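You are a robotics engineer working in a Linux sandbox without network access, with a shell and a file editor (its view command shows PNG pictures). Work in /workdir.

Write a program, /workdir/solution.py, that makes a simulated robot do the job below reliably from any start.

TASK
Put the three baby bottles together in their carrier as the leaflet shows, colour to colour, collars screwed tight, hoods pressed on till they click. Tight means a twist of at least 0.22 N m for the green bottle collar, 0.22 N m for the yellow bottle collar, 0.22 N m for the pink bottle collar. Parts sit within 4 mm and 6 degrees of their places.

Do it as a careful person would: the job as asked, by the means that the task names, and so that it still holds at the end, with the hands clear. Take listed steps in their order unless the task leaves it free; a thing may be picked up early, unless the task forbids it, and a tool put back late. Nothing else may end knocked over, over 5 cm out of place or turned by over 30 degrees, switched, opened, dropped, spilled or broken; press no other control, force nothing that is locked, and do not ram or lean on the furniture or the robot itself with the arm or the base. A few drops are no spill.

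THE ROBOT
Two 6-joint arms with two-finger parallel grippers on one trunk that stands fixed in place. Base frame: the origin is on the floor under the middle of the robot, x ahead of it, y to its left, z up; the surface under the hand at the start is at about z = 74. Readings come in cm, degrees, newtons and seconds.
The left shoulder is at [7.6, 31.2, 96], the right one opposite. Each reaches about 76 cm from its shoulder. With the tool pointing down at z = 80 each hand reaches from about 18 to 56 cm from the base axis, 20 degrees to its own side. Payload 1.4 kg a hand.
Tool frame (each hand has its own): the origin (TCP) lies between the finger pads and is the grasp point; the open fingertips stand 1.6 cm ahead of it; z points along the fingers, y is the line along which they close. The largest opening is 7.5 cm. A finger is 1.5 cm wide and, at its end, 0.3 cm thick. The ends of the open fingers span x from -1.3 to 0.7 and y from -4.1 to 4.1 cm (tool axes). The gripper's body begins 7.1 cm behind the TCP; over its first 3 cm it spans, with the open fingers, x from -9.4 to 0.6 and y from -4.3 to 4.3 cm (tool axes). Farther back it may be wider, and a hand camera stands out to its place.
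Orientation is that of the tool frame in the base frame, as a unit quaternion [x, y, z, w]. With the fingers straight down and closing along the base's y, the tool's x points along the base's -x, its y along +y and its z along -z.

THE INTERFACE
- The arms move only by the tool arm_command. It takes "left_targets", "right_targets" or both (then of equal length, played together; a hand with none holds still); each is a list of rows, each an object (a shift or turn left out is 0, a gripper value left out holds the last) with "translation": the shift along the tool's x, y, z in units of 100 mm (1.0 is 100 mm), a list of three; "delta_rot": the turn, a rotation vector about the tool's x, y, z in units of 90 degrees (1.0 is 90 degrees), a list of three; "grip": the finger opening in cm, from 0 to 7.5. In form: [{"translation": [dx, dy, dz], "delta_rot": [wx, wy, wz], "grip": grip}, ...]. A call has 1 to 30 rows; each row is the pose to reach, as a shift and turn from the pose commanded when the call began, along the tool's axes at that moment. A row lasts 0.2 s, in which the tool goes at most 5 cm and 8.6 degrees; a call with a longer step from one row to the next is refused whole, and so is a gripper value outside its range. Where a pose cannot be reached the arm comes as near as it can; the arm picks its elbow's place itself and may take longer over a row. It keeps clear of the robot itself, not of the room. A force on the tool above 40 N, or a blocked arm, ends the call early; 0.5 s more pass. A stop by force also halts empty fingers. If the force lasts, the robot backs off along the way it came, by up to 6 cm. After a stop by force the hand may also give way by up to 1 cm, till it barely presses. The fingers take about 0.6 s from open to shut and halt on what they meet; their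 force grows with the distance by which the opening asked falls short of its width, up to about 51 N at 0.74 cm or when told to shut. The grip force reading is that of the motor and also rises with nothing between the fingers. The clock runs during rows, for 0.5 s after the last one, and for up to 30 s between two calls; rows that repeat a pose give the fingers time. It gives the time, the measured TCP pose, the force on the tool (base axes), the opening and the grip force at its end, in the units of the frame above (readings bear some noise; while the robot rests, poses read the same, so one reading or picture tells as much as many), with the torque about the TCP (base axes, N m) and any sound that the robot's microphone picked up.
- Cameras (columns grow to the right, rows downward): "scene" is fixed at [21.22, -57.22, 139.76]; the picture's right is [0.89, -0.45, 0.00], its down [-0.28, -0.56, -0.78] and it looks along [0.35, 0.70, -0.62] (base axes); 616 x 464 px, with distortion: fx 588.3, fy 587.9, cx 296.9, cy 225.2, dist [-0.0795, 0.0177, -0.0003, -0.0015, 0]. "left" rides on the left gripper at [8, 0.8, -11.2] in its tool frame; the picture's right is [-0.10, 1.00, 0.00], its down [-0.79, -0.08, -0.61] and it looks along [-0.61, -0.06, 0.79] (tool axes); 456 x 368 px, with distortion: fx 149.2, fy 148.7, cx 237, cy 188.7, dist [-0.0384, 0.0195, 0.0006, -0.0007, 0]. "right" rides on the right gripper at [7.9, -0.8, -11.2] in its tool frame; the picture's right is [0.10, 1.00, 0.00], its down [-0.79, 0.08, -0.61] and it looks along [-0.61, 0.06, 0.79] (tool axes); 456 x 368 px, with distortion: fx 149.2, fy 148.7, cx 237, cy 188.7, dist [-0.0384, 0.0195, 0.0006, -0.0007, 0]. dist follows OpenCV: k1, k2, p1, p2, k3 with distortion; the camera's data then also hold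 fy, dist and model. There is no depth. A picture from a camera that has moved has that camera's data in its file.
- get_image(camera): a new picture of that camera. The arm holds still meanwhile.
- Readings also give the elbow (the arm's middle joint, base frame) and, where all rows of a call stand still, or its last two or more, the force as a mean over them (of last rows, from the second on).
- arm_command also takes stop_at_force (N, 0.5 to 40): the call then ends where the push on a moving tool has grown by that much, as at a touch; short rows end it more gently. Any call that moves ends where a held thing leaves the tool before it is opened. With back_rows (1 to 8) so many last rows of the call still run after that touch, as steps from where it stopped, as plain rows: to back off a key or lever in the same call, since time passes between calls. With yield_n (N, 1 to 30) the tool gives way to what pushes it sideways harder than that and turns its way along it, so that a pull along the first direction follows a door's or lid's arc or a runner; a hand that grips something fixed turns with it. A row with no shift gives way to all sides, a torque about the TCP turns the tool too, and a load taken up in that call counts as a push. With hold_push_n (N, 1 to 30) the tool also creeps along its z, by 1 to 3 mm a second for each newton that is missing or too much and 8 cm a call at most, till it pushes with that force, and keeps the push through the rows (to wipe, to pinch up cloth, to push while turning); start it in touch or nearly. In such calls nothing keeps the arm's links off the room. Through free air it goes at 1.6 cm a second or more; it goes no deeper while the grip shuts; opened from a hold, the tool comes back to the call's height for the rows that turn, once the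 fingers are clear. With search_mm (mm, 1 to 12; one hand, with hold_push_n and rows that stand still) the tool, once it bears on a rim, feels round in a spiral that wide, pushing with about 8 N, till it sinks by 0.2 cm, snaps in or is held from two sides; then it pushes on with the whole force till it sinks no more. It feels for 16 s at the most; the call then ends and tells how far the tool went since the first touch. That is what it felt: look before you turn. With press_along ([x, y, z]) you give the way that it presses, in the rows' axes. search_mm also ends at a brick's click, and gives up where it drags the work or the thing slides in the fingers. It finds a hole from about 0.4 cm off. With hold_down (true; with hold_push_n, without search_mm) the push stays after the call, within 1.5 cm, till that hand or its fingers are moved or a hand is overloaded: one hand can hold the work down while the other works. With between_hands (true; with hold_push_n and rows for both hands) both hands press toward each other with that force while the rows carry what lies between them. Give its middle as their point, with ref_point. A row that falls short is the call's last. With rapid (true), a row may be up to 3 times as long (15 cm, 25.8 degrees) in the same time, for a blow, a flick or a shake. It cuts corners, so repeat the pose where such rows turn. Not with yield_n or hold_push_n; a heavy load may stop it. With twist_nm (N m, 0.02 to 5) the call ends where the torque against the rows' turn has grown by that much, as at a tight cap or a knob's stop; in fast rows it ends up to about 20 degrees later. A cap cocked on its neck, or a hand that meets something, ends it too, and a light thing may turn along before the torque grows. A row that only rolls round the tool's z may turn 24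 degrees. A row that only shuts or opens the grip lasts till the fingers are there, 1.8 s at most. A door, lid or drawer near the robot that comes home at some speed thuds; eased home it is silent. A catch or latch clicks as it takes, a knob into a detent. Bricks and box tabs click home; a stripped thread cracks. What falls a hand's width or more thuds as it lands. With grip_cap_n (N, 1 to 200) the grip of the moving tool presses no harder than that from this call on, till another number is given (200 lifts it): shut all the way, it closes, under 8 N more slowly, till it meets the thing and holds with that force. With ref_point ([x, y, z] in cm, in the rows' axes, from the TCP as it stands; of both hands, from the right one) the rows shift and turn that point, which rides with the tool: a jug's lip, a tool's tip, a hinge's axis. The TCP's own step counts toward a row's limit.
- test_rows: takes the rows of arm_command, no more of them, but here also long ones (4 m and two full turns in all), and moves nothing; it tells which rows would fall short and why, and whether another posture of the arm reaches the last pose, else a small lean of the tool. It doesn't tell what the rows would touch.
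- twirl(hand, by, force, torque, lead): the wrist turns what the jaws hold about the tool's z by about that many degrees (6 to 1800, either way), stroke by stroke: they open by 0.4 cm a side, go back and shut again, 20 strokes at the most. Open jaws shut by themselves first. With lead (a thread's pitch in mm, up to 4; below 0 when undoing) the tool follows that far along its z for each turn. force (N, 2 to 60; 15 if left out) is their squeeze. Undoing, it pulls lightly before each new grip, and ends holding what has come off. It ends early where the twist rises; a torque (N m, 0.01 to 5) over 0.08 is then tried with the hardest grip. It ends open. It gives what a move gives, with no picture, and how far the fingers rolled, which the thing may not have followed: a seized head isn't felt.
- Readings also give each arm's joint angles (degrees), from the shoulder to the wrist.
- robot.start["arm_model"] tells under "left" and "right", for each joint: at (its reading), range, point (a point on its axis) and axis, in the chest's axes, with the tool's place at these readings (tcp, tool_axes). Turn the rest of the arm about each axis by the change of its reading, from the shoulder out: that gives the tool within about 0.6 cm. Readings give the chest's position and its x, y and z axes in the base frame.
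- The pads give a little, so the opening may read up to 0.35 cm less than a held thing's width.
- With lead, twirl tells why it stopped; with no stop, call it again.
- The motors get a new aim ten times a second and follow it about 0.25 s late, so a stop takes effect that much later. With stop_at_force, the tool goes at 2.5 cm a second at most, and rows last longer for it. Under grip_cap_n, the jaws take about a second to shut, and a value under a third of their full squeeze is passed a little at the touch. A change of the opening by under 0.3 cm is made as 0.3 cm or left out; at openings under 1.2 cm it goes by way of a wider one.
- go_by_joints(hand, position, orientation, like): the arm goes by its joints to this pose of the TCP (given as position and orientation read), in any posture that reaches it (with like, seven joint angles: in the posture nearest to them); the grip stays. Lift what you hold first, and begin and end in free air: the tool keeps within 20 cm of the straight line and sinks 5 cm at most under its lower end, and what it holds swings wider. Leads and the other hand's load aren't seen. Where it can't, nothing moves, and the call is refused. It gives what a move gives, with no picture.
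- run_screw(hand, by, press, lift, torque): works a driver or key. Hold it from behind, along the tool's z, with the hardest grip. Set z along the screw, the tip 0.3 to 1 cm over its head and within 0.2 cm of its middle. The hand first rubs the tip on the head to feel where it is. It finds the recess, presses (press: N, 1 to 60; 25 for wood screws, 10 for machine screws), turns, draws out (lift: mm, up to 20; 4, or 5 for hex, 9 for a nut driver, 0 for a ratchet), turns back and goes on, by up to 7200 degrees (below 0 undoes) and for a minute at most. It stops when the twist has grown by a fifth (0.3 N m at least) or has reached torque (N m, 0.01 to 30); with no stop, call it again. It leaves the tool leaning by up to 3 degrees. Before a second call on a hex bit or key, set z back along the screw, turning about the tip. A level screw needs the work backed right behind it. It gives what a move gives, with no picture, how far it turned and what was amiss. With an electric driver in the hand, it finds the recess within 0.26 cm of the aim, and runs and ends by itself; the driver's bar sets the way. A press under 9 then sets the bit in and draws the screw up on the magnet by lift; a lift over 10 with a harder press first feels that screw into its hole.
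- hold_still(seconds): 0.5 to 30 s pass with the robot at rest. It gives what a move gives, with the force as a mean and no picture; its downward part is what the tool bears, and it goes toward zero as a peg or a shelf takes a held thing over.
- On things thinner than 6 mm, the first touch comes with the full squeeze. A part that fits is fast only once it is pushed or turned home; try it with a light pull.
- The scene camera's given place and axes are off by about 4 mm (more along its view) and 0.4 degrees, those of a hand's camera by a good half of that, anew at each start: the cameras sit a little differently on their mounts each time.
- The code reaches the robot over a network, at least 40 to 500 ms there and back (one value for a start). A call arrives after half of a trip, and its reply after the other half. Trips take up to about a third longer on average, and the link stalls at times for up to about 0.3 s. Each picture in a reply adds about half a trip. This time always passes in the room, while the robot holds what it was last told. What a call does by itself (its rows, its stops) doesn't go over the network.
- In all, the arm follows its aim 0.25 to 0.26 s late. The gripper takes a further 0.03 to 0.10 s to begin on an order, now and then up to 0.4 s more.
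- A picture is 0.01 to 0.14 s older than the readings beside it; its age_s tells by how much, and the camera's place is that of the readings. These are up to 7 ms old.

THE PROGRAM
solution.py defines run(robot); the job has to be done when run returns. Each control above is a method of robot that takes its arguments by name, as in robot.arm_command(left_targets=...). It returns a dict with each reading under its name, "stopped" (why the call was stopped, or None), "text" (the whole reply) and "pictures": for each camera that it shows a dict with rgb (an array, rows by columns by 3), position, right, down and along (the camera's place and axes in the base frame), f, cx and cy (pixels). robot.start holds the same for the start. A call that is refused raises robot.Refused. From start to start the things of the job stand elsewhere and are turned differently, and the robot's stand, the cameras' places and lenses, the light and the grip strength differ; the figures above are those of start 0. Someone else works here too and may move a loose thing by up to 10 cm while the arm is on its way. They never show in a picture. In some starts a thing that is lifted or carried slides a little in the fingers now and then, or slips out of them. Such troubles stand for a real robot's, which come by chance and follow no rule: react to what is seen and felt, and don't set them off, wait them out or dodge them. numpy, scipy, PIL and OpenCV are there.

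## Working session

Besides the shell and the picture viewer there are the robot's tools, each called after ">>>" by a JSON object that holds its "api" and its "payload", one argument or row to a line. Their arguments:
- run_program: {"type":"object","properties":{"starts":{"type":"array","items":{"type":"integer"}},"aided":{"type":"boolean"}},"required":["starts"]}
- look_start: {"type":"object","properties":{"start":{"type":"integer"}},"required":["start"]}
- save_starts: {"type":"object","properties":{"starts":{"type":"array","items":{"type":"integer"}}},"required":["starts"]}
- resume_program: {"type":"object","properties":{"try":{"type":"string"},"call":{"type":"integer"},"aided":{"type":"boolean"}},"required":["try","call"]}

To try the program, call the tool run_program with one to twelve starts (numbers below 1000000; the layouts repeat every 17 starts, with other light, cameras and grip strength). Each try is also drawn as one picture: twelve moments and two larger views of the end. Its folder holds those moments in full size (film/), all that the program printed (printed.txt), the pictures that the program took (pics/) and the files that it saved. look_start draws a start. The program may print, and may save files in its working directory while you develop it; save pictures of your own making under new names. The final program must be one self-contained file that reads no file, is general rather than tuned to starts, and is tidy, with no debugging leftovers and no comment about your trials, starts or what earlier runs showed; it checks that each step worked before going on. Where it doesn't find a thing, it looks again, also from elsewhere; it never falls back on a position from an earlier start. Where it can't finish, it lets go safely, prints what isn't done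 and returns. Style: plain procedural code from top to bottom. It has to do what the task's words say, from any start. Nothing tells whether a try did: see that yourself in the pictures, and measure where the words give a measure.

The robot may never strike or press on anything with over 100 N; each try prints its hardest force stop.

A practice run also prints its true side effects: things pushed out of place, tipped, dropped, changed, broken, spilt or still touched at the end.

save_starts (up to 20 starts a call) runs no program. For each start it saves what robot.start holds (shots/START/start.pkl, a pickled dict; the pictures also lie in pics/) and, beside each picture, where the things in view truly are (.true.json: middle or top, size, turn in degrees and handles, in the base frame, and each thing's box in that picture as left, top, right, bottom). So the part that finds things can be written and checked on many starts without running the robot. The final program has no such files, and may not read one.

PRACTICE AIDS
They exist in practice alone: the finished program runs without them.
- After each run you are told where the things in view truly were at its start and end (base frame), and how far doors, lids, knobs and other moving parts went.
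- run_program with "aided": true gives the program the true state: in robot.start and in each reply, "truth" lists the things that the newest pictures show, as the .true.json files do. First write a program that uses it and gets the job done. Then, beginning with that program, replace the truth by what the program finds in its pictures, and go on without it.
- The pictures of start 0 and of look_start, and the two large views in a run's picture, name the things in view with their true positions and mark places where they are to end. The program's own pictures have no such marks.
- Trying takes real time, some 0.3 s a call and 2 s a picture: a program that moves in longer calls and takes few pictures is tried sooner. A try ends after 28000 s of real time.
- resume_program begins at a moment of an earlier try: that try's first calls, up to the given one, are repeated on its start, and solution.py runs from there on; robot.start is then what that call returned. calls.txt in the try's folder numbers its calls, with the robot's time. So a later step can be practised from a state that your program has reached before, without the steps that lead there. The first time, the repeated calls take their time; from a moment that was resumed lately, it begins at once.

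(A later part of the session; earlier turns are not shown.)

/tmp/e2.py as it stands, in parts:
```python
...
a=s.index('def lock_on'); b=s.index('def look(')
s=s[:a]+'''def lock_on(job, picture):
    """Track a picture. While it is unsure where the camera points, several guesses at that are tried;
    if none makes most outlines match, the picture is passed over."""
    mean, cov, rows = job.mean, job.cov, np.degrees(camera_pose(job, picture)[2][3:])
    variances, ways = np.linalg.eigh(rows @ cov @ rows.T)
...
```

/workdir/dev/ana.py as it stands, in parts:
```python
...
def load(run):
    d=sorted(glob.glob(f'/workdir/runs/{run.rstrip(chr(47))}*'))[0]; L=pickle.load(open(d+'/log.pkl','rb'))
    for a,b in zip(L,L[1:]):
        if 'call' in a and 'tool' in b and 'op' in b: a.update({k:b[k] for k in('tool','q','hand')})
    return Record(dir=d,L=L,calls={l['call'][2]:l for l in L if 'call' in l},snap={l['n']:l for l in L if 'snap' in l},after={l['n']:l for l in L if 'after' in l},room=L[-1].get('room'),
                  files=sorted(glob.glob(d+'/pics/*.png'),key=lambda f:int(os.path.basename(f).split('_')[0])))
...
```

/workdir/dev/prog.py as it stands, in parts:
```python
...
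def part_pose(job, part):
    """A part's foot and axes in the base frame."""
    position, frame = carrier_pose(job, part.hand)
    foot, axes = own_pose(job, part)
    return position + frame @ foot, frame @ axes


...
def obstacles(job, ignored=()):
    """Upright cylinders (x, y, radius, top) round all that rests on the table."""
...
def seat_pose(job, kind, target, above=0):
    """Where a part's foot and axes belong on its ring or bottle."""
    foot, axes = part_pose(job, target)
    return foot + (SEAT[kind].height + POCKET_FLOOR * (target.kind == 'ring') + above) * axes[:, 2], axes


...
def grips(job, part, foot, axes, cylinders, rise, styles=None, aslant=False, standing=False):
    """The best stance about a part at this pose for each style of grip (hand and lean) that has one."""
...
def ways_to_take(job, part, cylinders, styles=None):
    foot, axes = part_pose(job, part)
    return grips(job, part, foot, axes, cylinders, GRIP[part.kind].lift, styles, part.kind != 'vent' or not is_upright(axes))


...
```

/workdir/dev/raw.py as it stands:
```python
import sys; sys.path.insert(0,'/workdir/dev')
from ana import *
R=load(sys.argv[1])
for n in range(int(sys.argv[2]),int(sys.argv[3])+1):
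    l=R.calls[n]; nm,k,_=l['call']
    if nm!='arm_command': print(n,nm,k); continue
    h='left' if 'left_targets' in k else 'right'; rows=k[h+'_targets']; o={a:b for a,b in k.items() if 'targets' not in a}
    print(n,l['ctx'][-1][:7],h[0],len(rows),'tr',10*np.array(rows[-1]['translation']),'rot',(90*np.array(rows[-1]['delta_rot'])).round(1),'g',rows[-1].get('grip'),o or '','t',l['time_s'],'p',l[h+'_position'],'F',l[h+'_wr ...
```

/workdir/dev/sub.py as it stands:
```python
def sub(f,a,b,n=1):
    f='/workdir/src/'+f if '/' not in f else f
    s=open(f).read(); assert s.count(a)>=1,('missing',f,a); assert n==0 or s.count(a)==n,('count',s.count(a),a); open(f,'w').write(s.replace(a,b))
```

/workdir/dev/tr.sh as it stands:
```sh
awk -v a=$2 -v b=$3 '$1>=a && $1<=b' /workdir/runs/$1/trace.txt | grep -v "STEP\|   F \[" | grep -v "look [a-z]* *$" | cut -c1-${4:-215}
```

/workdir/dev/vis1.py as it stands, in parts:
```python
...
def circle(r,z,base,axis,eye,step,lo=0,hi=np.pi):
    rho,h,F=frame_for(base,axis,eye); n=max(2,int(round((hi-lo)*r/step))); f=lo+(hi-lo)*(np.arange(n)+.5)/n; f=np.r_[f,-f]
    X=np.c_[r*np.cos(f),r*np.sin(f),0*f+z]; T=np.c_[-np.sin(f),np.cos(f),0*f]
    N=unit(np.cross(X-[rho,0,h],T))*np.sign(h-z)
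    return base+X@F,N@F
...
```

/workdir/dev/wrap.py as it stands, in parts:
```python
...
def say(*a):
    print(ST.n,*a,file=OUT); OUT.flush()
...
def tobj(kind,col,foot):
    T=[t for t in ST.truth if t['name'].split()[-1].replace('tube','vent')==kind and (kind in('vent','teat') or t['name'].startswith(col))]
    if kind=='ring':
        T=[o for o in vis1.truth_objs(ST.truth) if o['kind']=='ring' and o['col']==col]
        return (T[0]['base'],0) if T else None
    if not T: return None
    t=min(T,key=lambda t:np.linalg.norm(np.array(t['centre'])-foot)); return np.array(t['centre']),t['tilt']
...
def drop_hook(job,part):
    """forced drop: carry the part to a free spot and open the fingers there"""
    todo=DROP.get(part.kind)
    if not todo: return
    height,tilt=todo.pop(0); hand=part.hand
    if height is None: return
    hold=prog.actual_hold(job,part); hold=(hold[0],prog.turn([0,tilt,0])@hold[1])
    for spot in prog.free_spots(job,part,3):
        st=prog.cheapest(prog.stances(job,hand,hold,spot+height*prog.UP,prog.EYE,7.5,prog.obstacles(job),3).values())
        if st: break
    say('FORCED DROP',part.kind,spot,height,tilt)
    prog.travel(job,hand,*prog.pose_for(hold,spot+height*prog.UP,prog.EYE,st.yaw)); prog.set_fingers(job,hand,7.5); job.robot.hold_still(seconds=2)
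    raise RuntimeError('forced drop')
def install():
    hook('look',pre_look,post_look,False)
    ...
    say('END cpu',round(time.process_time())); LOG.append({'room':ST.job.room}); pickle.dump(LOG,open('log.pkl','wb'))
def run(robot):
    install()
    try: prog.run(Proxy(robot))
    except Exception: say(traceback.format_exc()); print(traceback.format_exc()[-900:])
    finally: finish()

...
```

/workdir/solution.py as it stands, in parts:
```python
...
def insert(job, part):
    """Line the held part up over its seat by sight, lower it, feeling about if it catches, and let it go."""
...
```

>>> {"api": "run_program", "payload": {
  "starts": [18,21,24,26]
}}

```text
start 18: the program ran to its end; ended at 1442 s after 773 calls; force stops 0; side effects: none; picture: runs/040_start18/film.png
truly, at the start (base frame, cm): bottle carrier middle [42.8, 2.8, 75.9], turned -83.0 degrees; green sleeved bottle middle [25.2, 27.3, 79.6], turned -7.0 degrees; vent tube middle [33.3, 29.8, 79.3], turned -90.0 degrees; teat middle [25.4, 4.4, 76.1], turned 5.0 degrees; yellow sleeved bottle middle [23.0, 16.6, 79.6], turned 94.0 degrees; vent tube middle [39.8, 29.8, 79.3], turned -90.0 degrees; teat middle [30.6, -34.3, 76.1], turned -47.0 degrees; pink sleeved bottle middle [31.4, 16.1, 79.6], turned 139.0 degrees; vent tube middle [46.3, 29.8, 79.3], turned -90.0 degrees; teat middle [54.1, 8.9, 76.1], turned 173.0 degrees; green bottle collar middle [64.1, -30.1, 75.3], turned -81.0 degrees; green bottle hood middle [30.6, -24.5, 76.0], turned 22.0 degrees; yellow bottle collar middle [32.5, -4.8, 75.3], turned -117.0 degrees; yellow bottle hood middle [56.7, -4.6, 76.0], turned 32.0 degrees; pink bottle collar middle [44.4, -29.7, 75.3], turned 9.0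 degrees; pink bottle hood middle [24.4, -14.0, 76.0], turned -140.0 degrees
truly, at the end (base frame, cm): bottle carrier middle [42.9, 2.8, 75.9], turned -83.0 degrees; green sleeved bottle middle [41.9, 10.8, 80.3], turned -63.0 degrees; vent tube middle [43.9, -5.0, 81.9], turned -140.0 degrees; yellow sleeved bottle middle [43.0, 2.9, 80.3], turned 101.0 degrees; vent tube middle [42.9, 2.9, 81.9], turned -131.0 degrees; pink sleeved bottle middle [43.9, -5.0, 80.3], turned 112.0 degrees; vent tube middle [41.9, 10.9, 81.9], turned -133.0 degrees; green bottle collar middle [41.9, 10.8, 86.2], turned 84.0 degrees; green bottle hood middle [41.9, 10.8, 88.9], turned 50.0 degrees; yellow bottle collar middle [43.0, 2.9, 86.2], turned 3.0 degrees; yellow bottle hood middle [43.0, 2.9, 88.9], turned 45.0 degrees; pink bottle collar middle [43.9, -5.0, 86.2], turned 142.0 degrees; pink bottle hood middle [43.9, -5.0, 88.9], turned 177.0 degrees; drying stand middle [39.8, 29.8, 76.5], turned -90.0 degrees; teal baby t-shirt middle [44.0, -70.7, 76.0], its own corners (two of the hem, then the upper outer ends) [[41.7, -72.0, 74.1], [36.6, -64.7, 75.0], [39.9, -68.5, 74.8], [51.9, -77.4, 74.1]], the middle of its top edge [44.2, -59.0, 74.2], 32% lying open
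All three bottles are put together.

start 21: the program ran to its end; ended at 1599 s after 821 calls; force stops 0; side effects: none; picture: runs/040_start21/film.png
truly, at the start (base frame, cm): bottle carrier middle [38.3, 11.3, 75.9], turned -89.0 degrees; green sleeved bottle middle [27.0, 13.0, 79.6], turned -83.0 degrees; vent tube middle [29.8, 36.9, 79.3], turned -64.0 degrees; teat middle [40.3, -8.2, 76.1], turned 87.0 degrees; yellow sleeved bottle middle [26.1, 25.5, 79.6], turned -51.0 degrees; vent tube middle [35.7, 39.7, 79.3], turned -64.0 degrees; teat middle [47.7, -1.9, 76.1], turned 100.0 degrees; pink sleeved bottle middle [47.9, 20.6, 79.6], turned 73.0 degrees; vent tube middle [41.5, 42.5, 79.3], turned -64.0 degrees; teat middle [30.4, 4.2, 76.1], turned -15.0 degrees; green bottle collar middle [42.1, -20.8, 75.3], turned 89.0 degrees; green bottle hood middle [20.0, -5.4, 76.0], turned -134.0 degrees; yellow bottle collar middle [36.7, -33.7, 75.3], turned -71.0 degrees; yellow bottle hood middle [29.8, -8.7, 76.0], turned 160.0 degrees; pink bottle collar middle [56.4, -30.8, 75.3], turned -25.0 degrees; pink bottle hood middle [19.5, -15.7, 76.0], turned 61.0 degrees
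truly, at the end (base frame, cm): bottle carrier middle [38.4, 11.4, 75.9], turned -89.0 degrees; green sleeved bottle middle [38.2, 19.3, 80.3], turned -71.0 degrees; vent tube middle [38.5, 3.5, 81.9], turned -137.0 degrees; yellow sleeved bottle middle [38.3, 11.4, 80.3], turned -76.0 degrees; vent tube middle [38.3, 11.5, 81.9], turned -123.0 degrees; pink sleeved bottle middle [38.4, 3.4, 80.3], turned 31.0 degrees; vent tube middle [38.1, 19.4, 81.9], turned -113.0 degrees; green bottle collar middle [38.2, 19.3, 86.2], turned -127.0 degrees; green bottle hood middle [38.2, 19.3, 88.9], turned -89.0 degrees; yellow bottle collar middle [38.3, 11.4, 86.2], turned 109.0 degrees; yellow bottle hood middle [38.3, 11.4, 88.9], turned 160.0 degrees; pink bottle collar middle [38.4, 3.4, 86.2], turned 123.0 degrees; pink bottle hood middle [38.4, 3.4, 88.9], turned 16.0 degrees; drying stand middle [35.7, 39.7, 76.5], turned -64.0 degrees; teal baby t-shirt middle [39.0, -65.7, 76.0], its own corners (two of the hem, then the upper outer ends) [[36.7, -67.0, 74.1], [31.6, -59.7, 75.0], [34.9, -63.6, 74.8], [46.9, -72.4, 74.1]], the middle of its top edge [39.2, -54.0, 74.2], 32% lying open
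Trouble: the left arm was stopped: stopped in row 2 (left hand): the held thing left the tool; the commanded pose is now the measured one
All three bottles are put together.

start 24: the program ran to its end; ended at 1656 s after 878 calls; force stops 0; side effects: none; picture: runs/040_start24/film.png
truly, at the start (base frame, cm): bottle carrier middle [53.0, 10.0, 75.9], turned -90.0 degrees; green sleeved bottle middle [38.1, 32.1, 79.6], turned -151.0 degrees; vent tube middle [49.5, 38.5, 79.3], turned -107.0 degrees; teat middle [34.8, 19.1, 76.1], turned -100.0 degrees; yellow sleeved bottle middle [46.4, 53.4, 79.6], turned 154.0 degrees; vent tube middle [55.7, 36.6, 79.3], turned -107.0 degrees; teat middle [67.4, -17.8, 76.1], turned -175.0 degrees; pink sleeved bottle middle [62.7, 23.7, 79.6], turned -89.0 degrees; vent tube middle [62.0, 34.7, 79.3], turned -107.0 degrees; teat middle [63.6, 10.5, 76.1], turned 88.0 degrees; green bottle collar middle [38.2, 5.0, 75.3], turned 7.0 degrees; green bottle hood middle [62.7, 3.1, 76.0], turned -113.0 degrees; yellow bottle collar middle [42.1, -11.0, 75.3], turned -4.0 degrees; yellow bottle hood middle [50.7, -19.9, 76.0], turned 115.0 degrees; pink bottle collar middle [57.1, -9.3, 75.3], turned 73.0 degrees; pink bottle hood middle [40.0, -3.6, 76.0], turned -45.0 degrees
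truly, at the end (base frame, cm): bottle carrier middle [53.4, 9.8, 75.9], turned -90.0 degrees; green sleeved bottle middle [53.5, 17.8, 80.3], turned -176.0 degrees; vent tube middle [53.4, 9.9, 81.9], turned -144.0 degrees; yellow sleeved bottle middle [53.5, 9.8, 80.3], turned 103.0 degrees; vent tube middle [53.4, 1.9, 81.9], turned -153.0 degrees; pink sleeved bottle middle [53.4, 1.8, 80.3], turned -123.0 degrees; vent tube middle [53.6, 17.8, 81.9], turned -141.0 degrees; green bottle collar middle [53.5, 17.8, 86.2], turned 129.0 degrees; green bottle hood middle [53.5, 17.8, 88.9], turned -98.0 degrees; yellow bottle collar middle [53.5, 9.8, 86.2], turned 136.0 degrees; yellow bottle hood middle [53.5, 9.8, 88.9], turned 146.0 degrees; pink bottle collar middle [53.4, 1.8, 86.2], turned -176.0 degrees; pink bottle hood middle [53.4, 1.8, 88.9], turned -59.0 degrees; drying stand middle [55.8, 36.6, 76.5], turned -107.0 degrees; teal baby t-shirt middle [54.0, -65.7, 76.0], its own corners (two of the hem, then the upper outer ends) [[51.7, -67.0, 74.1], [46.6, -59.7, 75.0], [49.9, -63.5, 74.8], [61.9, -72.4, 74.1]], the middle of its top edge [54.2, -54.0, 74.2], 32% lying open
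Trouble: the white teat has moved
Trouble: the white teat does not sit right
All three bottles are put together.

start 26: the program ran to its end; ended at 1655 s after 878 calls; force stops 0; side effects: none; picture: runs/040_start26/film.png
truly, at the start (base frame, cm): bottle carrier middle [37.8, 9.8, 75.9], turned -180.0 degrees; green sleeved bottle middle [48.7, 37.0, 79.6], turned 129.0 degrees; vent tube middle [26.0, 31.6, 79.3], turned -73.0 degrees; teat middle [20.2, -27.5, 76.1], turned -165.0 degrees; yellow sleeved bottle middle [27.6, 21.1, 79.6], turned -44.0 degrees; vent tube middle [32.2, 33.5, 79.3], turned -73.0 degrees; teat middle [44.2, -4.6, 76.1], turned 71.0 degrees; pink sleeved bottle middle [31.0, 48.0, 79.6], turned 20.0 degrees; vent tube middle [38.4, 35.4, 79.3], turned -73.0 degrees; teat middle [22.7, -0.9, 76.1], turned -159.0 degrees; green bottle collar middle [48.8, -13.5, 75.3], turned 14.0 degrees; green bottle hood middle [34.6, -18.7, 76.0], turned -147.0 degrees; yellow bottle collar middle [20.8, -38.7, 75.3], turned -141.0 degrees; yellow bottle hood middle [50.4, -28.3, 76.0], turned 97.0 degrees; pink bottle collar middle [53.8, -38.8, 75.3], turned -110.0 degrees; pink bottle hood middle [33.0, -40.1, 76.0], turned 91.0 degrees
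truly, at the end (base frame, cm): bottle carrier middle [37.9, 9.9, 75.9], turned -179.0 degrees; green sleeved bottle middle [45.9, 10.1, 80.3], turned 80.0 degrees; vent tube middle [45.9, 10.1, 81.9], turned -156.0 degrees; yellow sleeved bottle middle [37.8, 9.8, 80.3], turned -57.0 degrees; vent tube middle [37.9, 9.9, 81.9], turned -128.0 degrees; pink sleeved bottle middle [29.8, 9.8, 80.3], turned -68.0 degrees; green bottle collar middle [45.9, 10.1, 86.2], turned 123.0 degrees; green bottle hood middle [45.9, 10.1, 88.9], turned -115.0 degrees; yellow bottle collar middle [37.8, 9.8, 86.2], turned 53.0 degrees; yellow bottle hood middle [37.8, 9.8, 88.9], turned 143.0 degrees; pink bottle collar middle [29.8, 9.8, 86.2], turned 50.0 degrees; pink bottle hood middle [29.8, 9.8, 88.9], turned 150.0 degrees; drying stand middle [32.3, 33.5, 76.5], turned -73.0 degrees; teal baby t-shirt middle [39.0, -70.7, 76.0], its own corners (two of the hem, then the upper outer ends) [[36.7, -72.0, 74.1], [31.6, -64.7, 75.0], [34.9, -68.5, 74.8], [46.9, -77.4, 74.1]], the middle of its top edge [39.2, -59.0, 74.2], 32% lying open
Trouble: the left arm was stopped: stopped in row 5 (left hand): the held thing left the tool; the commanded pose is now the measured one
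Trouble: the left arm was stopped: stopped in row 6 (left hand): the held thing left the tool; the commanded pose is now the measured one
Trouble: the white teat does not sit right
Trouble: the left arm was stopped: stopped in row 2 (left hand): the held thing left the tool; the commanded pose is now the measured one
All three bottles are put together.
```

```bash
cd /workdir && cp solution.py old/solution_040.py && cat > dev/final_check.py <<'EOF'
import sys; sys.path.insert(0,'/workdir/dev')
from ana import *
for run in sys.argv[1:]:
    R=load(run); last={}
    n0=[l['n'] for l in R.L if l.get('what')=='hood']
    if not n0: print(run,'no hood step'); continue
    for n,l in sorted(R.calls.items()):
        if n<n0[0] or not l.get('truth') or l['call'][0]!='get_image': continue
        B=[t for t in l['truth'] if t['name'].endswith('sleeved bottle')]
        for t in l['truth']:
            k=t['name'].split()[-1]
            if k in('tube','teat','collar','hood','bottle'):
                for b in B:
                    d=np.array(t['centre'])-b['centre']
                    if np.hypot(*d[:2])<1.5: last[k,b['name'][0]]=(round(np.hypot(*d[:2]),2),round(t['centre'][2],1),t['tilt'])
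    print(run,' '.join(f"{k}:"+'/'.join(('%.1f,%.1f,%d'%last[k,c]) if (k,c) in last else '-' for c in 'gyp') for k in('tube','teat','collar','hood')))
EOF
python3 dev/final_check.py 039_start3 039_start6 039_start8 039_start15 039_start16 039_start17 038_start1/ 038_start4 038_start11 038_start12 038_start14; grep -h "SLIP\|HEARD.*thud" runs/03[5-9]*/trace.txt | head -20; grep -l "SLIP" runs/03[5-9]*/trace.txt
```

```text
039_start3 tube:0.1,81.9,0/0.1,81.9,0/0.1,81.9,0 teat:0.1,88.1,0/0.1,88.1,0/0.2,88.1,0 collar:0.0,86.2,0/0.0,86.2,0/0.0,86.2,0 hood:0.0,88.9,0/0.0,88.9,0/0.0,89.0,0
039_start6 tube:0.1,81.9,0/0.0,81.9,0/0.0,81.9,0 teat:0.1,88.1,0/0.1,88.1,0/0.1,88.1,0 collar:0.0,86.2,0/0.0,86.2,0/0.0,86.2,0 hood:0.0,88.9,0/0.0,88.9,0/0.0,89.0,0
039_start8 tube:0.0,81.9,0/0.1,81.9,0/0.0,81.9,0 teat:0.1,88.1,0/0.0,88.1,0/0.0,88.1,0 collar:0.0,86.2,0/0.0,86.2,0/0.0,86.2,0 hood:0.1,89.0,0/0.0,88.9,0/0.0,88.9,0
039_start15 tube:0.1,81.9,0/0.1,81.9,0/0.1,81.9,0 teat:0.1,88.1,0/0.1,88.1,0/0.1,88.1,0 collar:0.0,86.2,0/0.0,86.2,0/0.0,86.2,0 hood:0.0,89.0,0/0.0,88.9,0/0.0,88.9,0
039_start16 tube:0.1,81.9,0/0.1,81.9,0/0.0,81.9,0 teat:0.1,88.1,0/0.1,88.1,0/0.1,88.1,0 collar:0.0,86.2,0/0.0,86.2,0/0.0,86.2,0 hood:0.1,88.9,0/0.0,88.9,0/0.0,89.0,0
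039_start17 tube:0.1,81.9,0/0.1,81.9,0/0.1,81.9,0 teat:0.1,88.1,0/0.0,88.1,0/0.1,88.1,0 collar:0.0,86.2,0/0.0,86.2,0/0.0,86.2,0 hood:0.0,88.9,0/0.0,88.9,0/0.1,89.0,0
038_start1/ tube:0.1,81.9,0/0.1,81.9,0/0.0,81.9,0 teat:0.1,88.1,0/0.1,88.1,0/0.0,88.1,0 collar:0.0,86.2,0/0.0,86.2,0/0.0,86.2,0 hood:0.0,89.0,0/0.0,88.9,0/0.0,88.9,0
038_start4 tube:0.2,81.9,0/0.1,81.9,0/0.1,81.9,0 teat:0.1,88.1,0/0.1,88.1,0/0.1,88.1,0 collar:0.0,86.2,0/0.0,86.2,0/0.0,86.2,0 hood:0.1,89.0,0/0.0,88.9,0/0.0,88.9,0
038_start11 tube:0.1,81.9,0/0.1,81.9,0/0.1,81.9,0 teat:0.1,88.1,0/0.1,88.1,0/0.1,88.1,0 collar:0.0,86.2,0/0.0,86.2,0/0.0,86.2,0 hood:0.1,89.0,0/0.0,88.9,0/0.0,88.9,0
038_start12 tube:0.0,81.9,0/0.1,81.9,0/0.1,81.9,0 teat:0.0,88.1,0/0.1,88.1,0/0.1,88.1,0 collar:0.0,86.2,0/0.0,86.2,0/0.0,86.2,0 hood:0.0,89.0,0/0.0,88.9,0/0.0,88.9,0
038_start14 tube:0.1,81.9,0/0.0,81.9,0/0.1,81.9,0 teat:0.1,88.1,0/0.1,88.1,0/0.1,88.1,0 collar:0.0,86.2,0/0.0,86.2,0/0.0,86.2,0 hood:0.1,89.0,0/0.0,88.9,0/0.0,88.9,0
717 HEARD thud
718  SLIP hood [29.06 -2.86 93.25]
331  SLIP vent [42.88 -3.66 87.92]
414 HEARD thud, thud
31  SLIP bottle [38.42  2.63 78.84]
317 HEARD thud
439 HEARD thud
535  SLIP teat [51.77 13.01 87.51]
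runs/036_start0/trace.txt
runs/036_start1/trace.txt
runs/038_start11/trace.txt
runs/038_start3/trace.txt
```

```bash
cd /workdir && sh dev/tr.sh 036_start0 700 745 200 | grep -v "look" | head -20; sh dev/tr.sh 038_start11 22 56 200 | grep -v look | head; python3 dev/raw.py 036_start0 712 718 2>&1 | cut -c1-250 | tail -12; cat dev/plan_test.py
```

```text
701 HEARD snap
701   lower reached -0.58 F [ 1.2 -0.1 16.7]
704 FIT yellow hood -> yellow try 1 t 1418.3 cpu 112
704  plan left lean 10 yaw 300 way [0. 0. 1.] cost 0.4 at [32.14 -7.03 73.96] detour []
716  picked 4.37
716  insert
717 HEARD thud
717 TEXT ["left joints allow a turn about the tool's z of: [110.0, -130.0]", 'heard: thud', 'stopped in row 9 (left hand): the held thing left the tool; the commanded pose is now the measured one']
717 TROUBLE the left arm was stopped: stopped in row 9 (left hand): the held thing left the tool; the commanded pose is now the measured one
717  back_out left
718  SLIP hood [29.06 -2.86 93.25]
718  DOUBT yellow hood
738   sought yellow hood [29.22 -3.08 74.  ] centre [29.22 -3.08 76.  ] true (array([29.1, -4. , 76. ]), 0)
738 SURVEY [('hy', 0.87)]
738 FIT yellow hood -> yellow try 2 t 1487.4 cpu 129
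738  plan left lean 10 yaw 300 way [0. 0. 1.] cost 0.4 at [29.22 -3.08 74.  ] detour []
30 TEXT ["left joints allow a turn about the tool's z of: [110.0, -120.0]", 'stopped in row 6 (left hand): the held thing left the tool; the commanded pose is now the measured one']
30 TROUBLE the left arm was stopped: stopped in row 6 (left hand): the held thing left the tool; the commanded pose is now the measured one
30  back_out left
31  SLIP bottle [38.42  2.63 78.84]
31  DOUBT pink bottle
51   sought pink bottle [38.47  2.61 73.97] centre [38.47  2.61 79.57] true (array([37.9,  2.6, 79.6]), 0)
51 SURVEY [('bp', 0.85)]
51 FIT pink bottle -> pink try 2 t 119.3 cpu 42
51  plan right lean 25 yaw 45 way [0. 0. 1.] cost 0.8 at [38.47  2.61 73.97] detour []
712 pick l 2 tr [0. 0. 0.] rot [0. 0. 0.] g 0.0 {'grip_cap_n': 15} t 1440.0 p [31.81, -8.5, 76.8] F [-3.2, 5.1, 1.9] op 4.37 10.1 
713 pick l 5 tr [-0.15  0.01 -0.86] rot [ 0.1 -0.  -0. ] g None  t 1441.8 p [31.86, -8.54, 77.22] F [1.8, -3.8, -2.9] op 4.37 9.7 
714 pick l 11 tr [-0.89 -0.12 -4.77] rot [ 0.   0.1 -0. ] g None  t 1444.8 p [31.82, -8.45, 82.07] F [0.4, -1.9, -2.6] op 4.37 9.9 
715 get_image {'camera': 'left'}
716 get_image {'camera': 'scene'}
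717 travel l 9 tr [  2.19  -1.01 -14.55] rot [-0. -0.  0.] g None  t 1449.1 p [28.71, -3.95, 96.05] F [-0.1, 0.2, -1.8] op 2.38 0.0 stopped in row 9 (left hand): the held thing left the tool; the commanded pose is now the measured one
718 back_ou l 2 tr [0. 0. 0.] rot [0. 0. 0.] g 0.0 {'grip_cap_n': 15} t 1450.3 p [28.76, -3.99, 96.07] F [1.9, -3.2, 2.0] op 0.0 0.1 
import sys,json,time; sys.path.insert(0,'/workdir/dev')
from ana import *
import wrap
def make(start):
    S=pickle.load(open(f'/workdir/shots/{start}/start.pkl','rb')); job=new_job(Record(start=S)); T={}
    for f in glob.glob(f'/workdir/shots/{start}/pics/*.true.json'):
        J=json.load(open(f)); J=J if isinstance(J,list) else J['things']
        for t in J: T[t['name'],tuple(t['centre'])]=t
    O=vis1.truth_objs(list(T.values()))
    for p in job.parts:
        o=next((o for o in O if o['kind']==p.kind and (p.kind in('vent','teat') or o['col']==p.colour) and not o.get('used')),None)
        if o is None: print('missing',p.kind,p.colour); continue
        o['used']=1; put_at(job,p,np.r_[o['base'][:2],p.rest],EYE)
    job.parts=[p for p in job.parts if p.known]
    L=[t for t in T.values() if 'leaflet' in t['name']]
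    if L:
        c=np.array(L[0]['centre']); n=turn([0,0,L[0]['yaw']+90])[:,0]; n=n*np.sign(n[0]); cells=np.dstack([*np.indices(ROOM_SIZE[:2]),np.zeros(ROOM_SIZE[:2])])+ROOM_CORNER
        d=(cells-c)[...,:2]@n[:2]+5.5; side=abs((cells-c)@np.cross(UP,n))<22
        job.room=ndimage.distance_transform_edt(np.arange(ROOM_SIZE[2])>=(np.clip(2.4*d,0,28)*side)[...,None])-.5
    prog.survey=lambda j:[]; prog.map_room=lambda j,p:None; find_everything(job); return job,bool(L)
def relay(job,part,pl,out):
    put_at(job,part,*pl.detour[0]); part.relays+=1; f,a=pl.detour[0]; out.append(f'[{part.kind[0]}{part.colour[0]} {pl.stance.hand[0]}{wrap.lean_of(pl.stance.hold)}>{f[0]:.0f},{f[1]:.0f}{"" if is_upright(a) else "L"}]')
def test(start,lying=False):
    job,L=make(start); out=[]; rng=np.random.default_rng(start); t0=time.process_time()
    for kind in STEPS:
        while part:=next_part(job,kind):
            if kind=='bottle' and not lying:
                for p in job.parts:
                    if p.kind in STEPS[1:] and not p.relays and will_be_blocked(job,p):
                        p.target=job.targets.get(p.colour,next(iter(job.targets.values())))
                        try: pl=plan_grip(job,p,True); out.append('aside'); relay(job,p,pl,out)
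                        except RuntimeError: out.append(f'!!BLOCKED {p.kind}{part_pose(job,p)[0][:2]}')
            if lying:
                S=free_spots(job,part,SOLID[kind][-1,1]/2+1); s=S[rng.integers(len(S))]; ax=lying_axes(kind,rng.uniform(0,360))
                put_at(job,part,np.r_[s[:2]-SOLID[kind][-1,1]/2*ax[:2,2],TABLE+LYING[kind][0]],ax)
            try:
                for i in range(5):
                    pl=plan_grip(job,part)
                    if not pl.detour: break
                    relay(job,part,pl,out)
                else: out.append('!!LOOP')
                out.append(f'{kind[0]}{pl.stance.hand[0]}{wrap.lean_of(pl.stance.hold)}'+(f'({pl.cost:.0f})' if pl.cost>5 else ''))
            except RuntimeError: out.append(f'!!FAIL {kind}{part_pose(job,part)[0][:2]}')
            put_at(job,part,*seat_pose(job,kind,part.target)); merge(job,part)
            if kind=='collar' and not lying:
                try: s=plan_stroke(job,part.target); out.append(f'S{s.hand[0]}{wrap.lean_of(s.hold)}/{s.span}')
                except RuntimeError: out.append('!!NOSTROKE')
            if kind=='hood' and not lying:
                try: s=plan_press(job,part.target); out.append(f'P{s.hand[0]}{wrap.lean_of(s.hold)}')
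                except RuntimeError: out.append('!!NOPRESS')
    print(start,'L' if L else '-',' '.join(out),'cpu',round(time.process_time()-t0),flush=True)
if __name__=='__main__':
    for s in sys.argv[1:]: test(int(s.rstrip('L')),s.endswith('L'))
```

```bash
cd /workdir && python3 - <<'EOF'
import sys; sys.path.insert(0,'/workdir/dev')
from sub import sub
sub('/workdir/dev/wrap.py','''    if not todo: return
''','''    if not todo or getattr(part,'dropped',0): return
    part.dropped=1
''')
sub('/workdir/dev/wrap.py','''job.robot.hold_still(seconds=2)
''','''job.robot.hold_still(seconds=2)
    job.robot.get_image(camera=hand); say(' LANDED',tobj(part.kind,part.colour,spot))
''')
sub('/workdir/dev/wrap.py','''def run(robot):
    install()
''','''def run(robot,steps=None):
    install()
    if steps:
        co=prog.carry_out
        def carry_out(job,kind):
            if kind in steps: co(job,kind)
        prog.carry_out=carry_out
''')
EOF
cat > solution.py <<'EOF'
import sys; sys.path.insert(0,'/workdir/dev')
import wrap
def run(robot):
    wrap.DROP={'bottle':[(None,0),(8,0),(None,0)],'vent':[(6,0),(12,0),(14,5)],'teat':[(8,0),(14,0),(15,10)]}
    wrap.run(robot,('bottle','vent','teat'))
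EOF
```

```text
(no output)
```

>>> {"api": "run_program", "payload": {
  "starts": [19,22,28,29],
  "aided": true
}}

```text
start 19: the program ran to its end; ended at 1856 s after 797 calls; force stops 0; side effects: none; picture: runs/041_start19/film.png
truly, at the start (base frame, cm): bottle carrier middle [52.9, 23.2, 75.9], turned -94.0 degrees; green sleeved bottle middle [34.6, 30.7, 79.6], turned -154.0 degrees; vent tube middle [42.9, 51.7, 79.3], turned -58.0 degrees; teat middle [55.2, 6.5, 76.1], turned 55.0 degrees; yellow sleeved bottle middle [33.1, 49.8, 79.6], turned 143.0 degrees; vent tube middle [48.4, 55.2, 79.3], turned -58.0 degrees; teat middle [38.9, 5.8, 76.1], turned -89.0 degrees; pink sleeved bottle middle [35.5, 20.1, 79.6], turned -108.0 degrees; vent tube middle [53.9, 58.6, 79.3], turned -58.0 degrees; teat middle [44.0, -13.3, 76.1], turned 79.0 degrees; green bottle collar middle [55.9, -24.8, 75.3], turned -143.0 degrees; green bottle hood middle [65.6, -20.5, 76.0], turned 24.0 degrees; yellow bottle collar middle [43.6, 28.5, 75.3], turned 5.0 degrees; yellow bottle hood middle [50.0, -12.8, 76.0], turned -175.0 degrees; pink bottle collar middle [58.3, -6.3, 75.3], turned 111.0 degrees; pink bottle hood middle [47.7, -0.3, 76.0], turned -144.0 degrees
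truly, at the end (base frame, cm): bottle carrier middle [53.1, 23.2, 75.9], turned -93.0 degrees; green sleeved bottle middle [53.4, 31.3, 80.3], turned -158.0 degrees; vent tube middle [42.9, 51.7, 79.3], turned -58.0 degrees; teat middle [55.2, 6.5, 76.1], turned 55.0 degrees; yellow sleeved bottle middle [33.1, 49.8, 79.6], turned 143.0 degrees; vent tube middle [48.4, 55.2, 79.3], turned -58.0 degrees; teat middle [38.4, 5.0, 76.1], turned -83.0 degrees; pink sleeved bottle middle [44.9, 7.0, 76.7], turned 76.0 degrees; vent tube middle [53.9, 58.6, 79.3], turned -58.0 degrees; teat middle [44.0, -13.3, 76.1], turned 79.0 degrees; green bottle collar middle [55.9, -24.8, 75.3], turned -143.0 degrees; green bottle hood middle [65.6, -20.5, 76.0], turned 24.0 degrees; yellow bottle collar middle [43.6, 28.5, 75.3], turned 5.0 degrees; yellow bottle hood middle [50.0, -12.8, 76.0], turned -175.0 degrees; pink bottle collar middle [58.3, -6.3, 75.3], turned 111.0 degrees; pink bottle hood middle [47.7, -0.3, 76.0], turned -144.0 degrees
Trouble: no hand can take the yellow bottle to its place
Trouble: no hand can take the yellow bottle to its place
Trouble: no hand can take the yellow bottle to its place
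Trouble: forced drop
Trouble: the fingers missed the pink bottle
Trouble: no hand can take the pink bottle to its place
Trouble: no hand can take the yellow bottle to its place
Trouble: no hand can take the yellow bottle to its place
Trouble: no hand can take the yellow bottle to its place
Trouble: the fingers missed the pink bottle
Trouble: the fingers missed the pink bottle
Trouble: the fingers missed the pink bottle
Trouble: no hand can take the yellow bottle to its place
Trouble: no hand can take the yellow bottle to its place
Trouble: no hand can take the yellow bottle to its place
Trouble: the pink bottle is not to be seen where it was
Trouble: the fingers missed the pink bottle
Trouble: the fingers missed the pink bottle
Trouble: no hand can take the yellow bottle to its place
Trouble: no hand can take the yellow bottle to its place
Trouble: no hand can take the yellow bottle to its place
Trouble: the fingers missed the pink bottle
Trouble: the fingers missed the pink bottle
Trouble: the pink bottle is not to be seen where it was
Not done: the bottles, vents, teats, collars, hoods (the yellow bottle does not get onto its seat).

start 22: the program ran to its end; ended at 1087 s after 520 calls; force stops 0; side effects: none; picture: runs/041_start22/film.png
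truly, at the start (base frame, cm): bottle carrier middle [41.8, 11.2, 75.9], turned 9.0 degrees; green sleeved bottle middle [42.3, 29.6, 79.6], turned -118.0 degrees; vent tube middle [32.3, 43.2, 79.3], turned -88.0 degrees; teat middle [23.6, 21.1, 76.1], turned -151.0 degrees; yellow sleeved bottle middle [39.3, 54.4, 79.6], turned -145.0 degrees; vent tube middle [38.8, 43.4, 79.3], turned -88.0 degrees; teat middle [61.8, -8.8, 76.1], turned -8.0 degrees; pink sleeved bottle middle [52.6, 24.3, 79.6], turned -79.0 degrees; vent tube middle [45.3, 43.6, 79.3], turned -88.0 degrees; teat middle [32.2, 30.2, 76.1], turned -74.0 degrees; green bottle collar middle [48.8, -15.3, 75.3], turned -100.0 degrees; green bottle hood middle [35.0, -2.7, 76.0], turned -145.0 degrees; yellow bottle collar middle [20.7, 3.0, 75.3], turned 40.0 degrees; yellow bottle hood middle [32.3, -12.5, 76.0], turned -61.0 degrees; pink bottle collar middle [48.5, -1.7, 75.3], turned -27.0 degrees; pink bottle hood middle [24.3, -20.8, 76.0], turned -176.0 degrees
truly, at the end (base frame, cm): bottle carrier middle [42.0, 11.8, 75.9], turned 6.0 degrees; green sleeved bottle middle [34.1, 11.0, 80.3], turned -145.0 degrees; vent tube middle [32.3, 43.2, 79.3], turned -88.0 degrees; teat middle [23.6, 21.1, 76.1], turned -151.0 degrees; yellow sleeved bottle middle [28.9, 3.5, 76.7], turned -54.0 degrees; vent tube middle [38.8, 43.4, 79.3], turned -88.0 degrees; teat middle [61.8, -8.8, 76.1], turned -8.0 degrees; pink sleeved bottle middle [49.8, 12.8, 80.3], turned -95.0 degrees; vent tube middle [45.3, 43.6, 79.3], turned -88.0 degrees; teat middle [32.2, 30.2, 76.1], turned -74.0 degrees; green bottle collar middle [48.8, -15.3, 75.3], turned -100.0 degrees; green bottle hood middle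 [36.7, -2.6, 76.0], turned -159.0 degrees; yellow bottle collar middle [20.7, 3.0, 75.3], turned 40.0 degrees; yellow bottle hood middle [32.3, -12.5, 76.0], turned -61.0 degrees; pink bottle collar middle [48.5, -1.7, 75.3], turned -27.0 degrees; pink bottle hood middle [24.3, -20.8, 76.0], turned -176.0 degrees
Trouble: the fingers missed the pink bottle
Trouble: forced drop
Trouble: no hand can take the yellow bottle to its place
Trouble: no hand can take the yellow bottle to its place
Trouble: the fingers missed the green bottle
Trouble: the fingers missed the green bottle
Trouble: the left arm was stopped: stopped in row 2 (left hand): the held thing left the tool; the commanded pose is now the measured one
Trouble: the fingers missed the yellow bottle
Trouble: no hand can take the yellow bottle to its place
Trouble: no hand can take the yellow bottle to its place
Trouble: no hand can take the yellow bottle to its place
Trouble: no hand can take the yellow bottle to its place
Trouble: no hand can take the yellow bottle to its place
Trouble: no hand can take the yellow bottle to its place
Trouble: no hand can take the yellow bottle to its place
Not done: the bottles, vents, teats, collars, hoods (the yellow bottle does not get onto its seat).

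start 28: the program ran to its end; ended at 1032 s after 480 calls; force stops 0; side effects: none; picture: runs/041_start28/film.png
truly, at the start (base frame, cm): bottle carrier middle [48.0, 10.0, 75.9], turned -90.0 degrees; green sleeved bottle middle [34.3, 28.9, 79.6], turned 122.0 degrees; vent tube middle [41.8, 44.6, 79.3], turned -98.0 degrees; teat middle [47.5, -7.9, 76.1], turned 147.0 degrees; yellow sleeved bottle middle [58.3, 17.3, 79.6], turned 59.0 degrees; vent tube middle [48.3, 43.7, 79.3], turned -98.0 degrees; teat middle [37.6, 16.9, 76.1], turned 48.0 degrees; pink sleeved bottle middle [37.8, 2.9, 79.6], turned 119.0 degrees; vent tube middle [54.7, 42.8, 79.3], turned -98.0 degrees; teat middle [29.9, -18.1, 76.1], turned 139.0 degrees; green bottle collar middle [30.7, -32.9, 75.3], turned -167.0 degrees; green bottle hood middle [37.1, -24.1, 76.0], turned -99.0 degrees; yellow bottle collar middle [36.5, -7.3, 75.3], turned -148.0 degrees; yellow bottle hood middle [57.8, 3.5, 76.0], turned -152.0 degrees; pink bottle collar middle [56.3, -10.8, 75.3], turned -127.0 degrees; pink bottle hood middle [51.0, -19.4, 76.0], turned 164.0 degrees
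truly, at the end (base frame, cm): bottle carrier middle [48.0, 10.0, 75.9], turned -90.0 degrees; green sleeved bottle middle [48.0, 18.0, 80.3], turned 106.0 degrees; vent tube middle [41.8, 44.6, 79.3], turned -98.0 degrees; teat middle [47.5, -7.9, 76.1], turned 147.0 degrees; yellow sleeved bottle middle [26.8, 17.1, 76.6], turned 70.0 degrees; vent tube middle [48.3, 43.7, 79.3], turned -98.0 degrees; teat middle [37.6, 16.9, 76.1], turned 48.0 degrees; pink sleeved bottle middle [48.1, 2.0, 80.3], turned 134.0 degrees; vent tube middle [54.7, 42.8, 79.3], turned -98.0 degrees; teat middle [29.9, -18.1, 76.1], turned 139.0 degrees; green bottle collar middle [30.7, -32.9, 75.3], turned -167.0 degrees; green bottle hood middle [37.1, -24.1, 76.0], turned -99.0 degrees; yellow bottle collar middle [36.5, -7.3, 75.3], turned -148.0 degrees; yellow bottle hood middle [57.8, 3.5, 76.0], turned -152.0 degrees; pink bottle collar middle [56.3, -10.8, 75.3], turned -127.0 degrees; pink bottle hood middle [51.0, -19.4, 76.0], turned 164.0 degrees
Trouble: forced drop
Trouble: the fingers missed the yellow bottle
Trouble: no hand can take the yellow bottle to its place
Trouble: the fingers missed the yellow bottle
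Trouble: the fingers missed the yellow bottle
Trouble: the fingers missed the yellow bottle
Trouble: the fingers missed the yellow bottle
Trouble: no hand can take the yellow bottle to its place
Trouble: no hand can take the yellow bottle to its place
Trouble: no hand can take the yellow bottle to its place
Trouble: no hand can take the yellow bottle to its place
Trouble: no hand can take the yellow bottle to its place
Not done: the bottles, vents, teats, collars, hoods (the yellow bottle does not get onto its seat).

start 29: the program ran to its end; ended at 1444 s after 621 calls; force stops 0; side effects: none; picture: runs/041_start29/film.png
truly, at the start (base frame, cm): bottle carrier middle [53.0, 10.0, 75.9], turned -90.0 degrees; green sleeved bottle middle [63.1, 20.4, 79.6], turned -131.0 degrees; vent tube middle [47.1, 40.2, 79.3], turned -63.0 degrees; teat middle [42.2, 10.1, 76.1], turned 36.0 degrees; yellow sleeved bottle middle [36.6, 28.1, 79.6], turned -119.0 degrees; vent tube middle [52.9, 43.2, 79.3], turned -63.0 degrees; teat middle [61.0, 10.8, 76.1], turned 92.0 degrees; pink sleeved bottle middle [42.9, 2.1, 79.6], turned 56.0 degrees; vent tube middle [58.7, 46.2, 79.3], turned -63.0 degrees; teat middle [46.2, -27.0, 76.1], turned -89.0 degrees; green bottle collar middle [52.2, -34.1, 75.3], turned 155.0 degrees; green bottle hood middle [60.6, -24.8, 76.0], turned -2.0 degrees; yellow bottle collar middle [43.3, 17.2, 75.3], turned -5.0 degrees; yellow bottle hood middle [47.1, -9.0, 76.0], turned -3.0 degrees; pink bottle collar middle [38.9, -10.2, 75.3], turned -11.0 degrees; pink bottle hood middle [42.0, -20.5, 76.0], turned 101.0 degrees
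truly, at the end (base frame, cm): bottle carrier middle [53.1, 10.0, 75.9], turned -90.0 degrees; green sleeved bottle middle [53.0, 17.9, 80.3], turned -131.0 degrees; vent tube middle [47.1, 40.2, 79.3], turned -63.0 degrees; teat middle [42.2, 10.1, 76.1], turned 36.0 degrees; yellow sleeved bottle middle [46.2, 24.8, 76.6], turned -98.0 degrees; vent tube middle [52.9, 43.2, 79.3], turned -63.0 degrees; teat middle [42.2, -5.4, 76.1], turned 45.0 degrees; pink sleeved bottle middle [53.1, 2.1, 80.3], turned 71.0 degrees; vent tube middle [58.7, 46.2, 79.3], turned -63.0 degrees; teat middle [46.2, -27.0, 76.1], turned -89.0 degrees; green bottle collar middle [52.2, -34.1, 75.3], turned 155.0 degrees; green bottle hood middle [60.6, -24.8, 76.0], turned -2.0 degrees; yellow bottle collar middle [43.3, 17.2, 75.3], turned -5.0 degrees; yellow bottle hood middle [47.1, -9.0, 76.0], turned -3.0 degrees; pink bottle collar middle [38.9, -10.2, 75.3], turned -11.0 degrees; pink bottle hood middle [42.0, -20.5, 76.0], turned 101.0 degrees
Trouble: forced drop
Trouble: the left arm was stopped: stopped in row 6 (left hand): the held thing left the tool; the commanded pose is now the measured one
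Trouble: forced drop
Trouble: the fingers missed the yellow bottle
Trouble: the fingers missed the yellow bottle
Trouble: the fingers missed the yellow bottle
Trouble: the fingers missed the yellow bottle
Trouble: the fingers missed the yellow bottle
Trouble: the fingers missed the yellow bottle
Trouble: the fingers missed the yellow bottle
Trouble: the fingers missed the yellow bottle
Trouble: the fingers missed the yellow bottle
Trouble: the fingers missed the yellow bottle
Not done: the bottles, vents, teats, collars, hoods (the yellow bottle does not get onto its seat).
```

```bash
cd /workdir; sh dev/tr.sh 041_start19 0 110 200 | grep -v "look" | head -30; sh dev/tr.sh 041_start22 0 75 200 | head -40
```

```text
20 SURVEY [('rg', 0.72), ('ry', 0.54), ('rp', 0.9), ('bg', 0.65), ('by', 0.82), ('bp', 0.89), ('vb', 0.96), ('vb', 0.9), ('vb', 0.89), ('tw', 0.96), ('tw', 0.96), ('tw', 0.95), ('cg', 0.83), ('cy', 0.
20 FIT green bottle -> green try 1 t 35.1 cpu 16
20  plan left lean 15 yaw 0 way [0. 0. 1.] cost 0.2 at [34.53 30.68 73.98] detour []
34  picked 3.47
34  insert
47   lower reached 0.07 F [-2.7  0.3  6.2]
53 FIT yellow bottle -> yellow try 1 t 101.6 cpu 21
53  DOUBT yellow bottle
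53 TROUBLE no hand can take the yellow bottle to its place
53  back_out left
77   sought yellow bottle [32.91 49.75 74.01] centre [32.91 49.75 79.61] true (array([33.1, 49.8, 79.6]), 0)
77 SURVEY [('by', 0.89)]
77 FIT yellow bottle -> yellow try 2 t 148.1 cpu 41
77  DOUBT yellow bottle
77 TROUBLE no hand can take the yellow bottle to its place
77  back_out right
100   sought yellow bottle [32.91 49.78 73.99] centre [32.91 49.78 79.59] true (array([33.1, 49.8, 79.6]), 0)
100 SURVEY [('by', 0.86)]
100 FIT yellow bottle -> yellow try 3 t 203.2 cpu 57
100  DOUBT yellow bottle
100 TROUBLE no hand can take the yellow bottle to its place
100  back_out right
11   look left  stray ry:66/0.2
20 SURVEY [('rg', 0.61), ('ry', 0.62), ('rp', 0.89), ('bg', 0.83), ('by', 0.81), ('bp', 0.82), ('vb', 1.0), ('vb', 0.94), ('vb', 0.92), ('tw', 0.93), ('tw', 0.92), ('tw', 0.85), ('cg', 0.8), ('cy', 0.
20 FIT pink bottle -> pink try 1 t 37.1 cpu 17
20  plan left lean 15 yaw 0 way [0. 0. 1.] cost 0.3 at [52.71 24.16 73.98] detour []
23   look left bottle 76/0.97 tilt 0.0/0 e[ 0.1  -0.13 -0.02]
26   look left bottle 86/1.00 tilt 0.0/0 e[ 0.1  -0.14 -0.02]
30   look left bottle 88/1.00 tilt 0.1/0 e[ 0.14 -0.17 -0.02]
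33   look left bottle 88/1.00 tilt 0.1/0 e[ 0.13 -0.16 -0.02]
37  DOUBT pink bottle
37 TROUBLE the fingers missed the pink bottle
37  back_out left
43   look scene  stray by:30/0.4
45   look left  stray ry:35/0.1
60   sought pink bottle [52.73 24.12 73.98] centre [52.74 24.13 79.58] true (array([52.6, 24.3, 79.6]), 0)
60 SURVEY [('bp', 0.91)]
60 FIT pink bottle -> pink try 2 t 121.6 cpu 34
60  plan left lean 25 yaw 0 way [0. 0. 1.] cost 0.8 at [52.73 24.12 73.98] detour []
63   look left bottle 76/0.99 tilt 0.0/0 e[ 0.14 -0.17 -0.02]
66   look left bottle 90/1.00 tilt 0.1/0 e[ 0.14 -0.17 -0.01]
70   look left bottle 100/0.99 tilt 0.1/0 e[ 0.17 -0.19 -0.01]
```

```bash
cd /workdir && python3 dev/raw.py 041_start22 26 37 | cut -c1-200; grep -h "picked" runs/0[34]*/trace.txt | awk '{print $3}' | sort -n | uniq -c | awk '{printf "%s:%s ",$2,$1}'; cat > /tmp/t.py <<'EOF'
import sys; sys.path.insert(0,'/workdir/dev')
from ana import *
R=load('041_start19')
l=[l for l in R.L if 'step' in l and l['n']==53][0]; job=pickle.loads(l['step']); job.room=R.room
p=[p for p in job.parts if p.kind=='bottle' and p.colour=='yellow'][0]; p.target=job.targets['yellow']
print(part_pose(job,p)[0], 'room', job.room[33,130,:20])
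around=obstacles(job,[p]); print('takes',ways_to_take(job,p,around).keys())
print('puts',grips(job,p,*seat_pose(job,p.kind,p.target),obstacles(job,[p,p.target]),6.5).keys())
im=np.clip(job.room[:,:,10]*20,0,255).astype(np.uint8); im=cv2.resize(np.hstack([np.clip(job.room[:,:,k]*20,0,255).astype(np.uint8) for k in(0,)]),None,fx=6,fy=6,interpolation=cv2.INTER_NEAREST)
im=cv2.cvtColor(im,cv2.COLOR_GRAY2BGR)
for q in job.parts:
    f=part_pose(job,q)[0]; cv2.circle(im,(int((f[1]+80)*6),int(f[0]*6)),12,(0,0,255),1)
cv2.imwrite('view/a.png',im)
EOF
python3 /tmp/t.py
```

```text
26 get_image {'camera': 'left'}
27 settle l 6 tr [ 0.16 -0.1   0.65] rot [ 0.1  0.2 -0.1] g None  t 66.8 p [52.74, 24.25, 84.5] F [-3.0, 1.1, 1.8] op 5.6 0.0 
28 pick l 2 tr [0. 0. 0.] rot [0. 0. 0.] g 0.0 {'grip_cap_n': 15} t 68.7 p [52.82, 24.32, 84.44] F [4.2, -1.3, 3.3] op 4.14 10.3 
29 pick l 2 tr [0. 0. 0.] rot [0. 0. 0.] g 5.6  t 69.7 p [52.82, 24.26, 84.44] F [-3.0, 0.9, 0.5] op 5.54 0.1 
30 get_image {'camera': 'left'}
31 pick l 2 tr [0. 0. 0.] rot [0. 0. 0.] g 0.0 {'grip_cap_n': 15} t 72.1 p [52.82, 24.24, 84.43] F [-4.7, 1.3, 0.6] op 4.12 13.3 
32 pick l 2 tr [0. 0. 0.] rot [0. 0. 0.] g 5.6  t 73.3 p [52.81, 24.27, 84.43] F [1.8, -0.3, 0.7] op 5.63 0.1 
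33 get_image {'camera': 'left'}
34 settle l 5 tr [-0.12 -0.01 -0.28] rot [0.2 0.1 0.1] g None  t 75.3 p [53.11, 24.23, 84.7] F [-2.9, -0.3, 0.0] op 5.63 0.1 
35 settle l 5 tr [ 0.18  0.01 -0.09] rot [0.3 0.3 0.2] g None  t 77.0 p [52.87, 24.25, 84.54] F [5.1, -0.5, 0.3] op 5.63 0.2 
36 pick l 2 tr [0. 0. 0.] rot [0. 0. 0.] g 0.0 {'grip_cap_n': 15} t 79.2 p [52.93, 24.31, 84.68] F [-1.6, 0.7, 0.0] op 3.89 13.7 
37 pick l 2 tr [0. 0. 0.] rot [0. 0. 0.] g 5.6  t 80.8 p [52.85, 24.32, 84.65] F [5.0, -1.3, 0.8] op 5.6 0.0 
1.74:5 1.75:1 1.76:1 1.77:2 1.78:6 1.8:3 1.81:1 1.82:1 1.83:2 1.85:2 1.86:2 1.87:3 1.88:3 1.89:4 1.9:2 1.95:1 1.97:5 1.98:3 1.99:3 2.0:3 2.01:2 2.02:4 2.03:5 2.04:7 2.05:5 2.06:3 2.07:1 2.09:2 2.1:1 2.11:2 2.42:1 2.61:1 2.63:1 2.68:1 2.9:1 3.31:1 3.33:2 3.34:5 3.35:5 3.36:19 3.37:4 3.38:13 3.39:11 3.4:9 3.42:12 3.43:13 3.44:13 3.45:7 3.46:20 3.47:10 3.48:8 3.49:1 3.5:6 3.53:1 3.55:1 3.56:1 3.57:2 3.58:1 3.59:1 3.6:1 3.61:3 3.64:1 3.65:1 3.7:1 3.74:1 4.19:1 4.22:1 4.24:7 4.25:3 4.26:6 4.27:3 4.29:6 4.3:2 4.31:1 4.32:2 4.33:6 4.34:7 4.35:8 4.37:5 4.38:3 4.41:2 4.47:1 4.5:1 4.51:5 4.52:3 4.53:3 4.54:4 4.56:6 4.57:2 4.58:5 4.59:2 4.6:9 4.61:3 4.62:12 4.63:6 4.64:3 4.65:3 4.66:1 6.42:1 [32.94 49.78 74.  ] room [-0.5 -0.5 -0.5 -0.5 -0.5 -0.5 -0.5 -0.5 -0.5 -0.5 -0.5 -0.5 -0.5 -0.5 -0.5 -0.5 -0.5 -0.5 -0.5 -0.5]
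takes dict_keys([])
puts dict_keys([('left', -30), ('left', -25), ('left', -20), ('left', -15), ('left', -10), ('left', -5), ('left', 0), ('left', 5), ('left', 10), ('left', 15), ('left', 20), ('left', 25), ('left', 30), ('left', 35), ('left', 40), ('left', 45), ('left', 50)])
```

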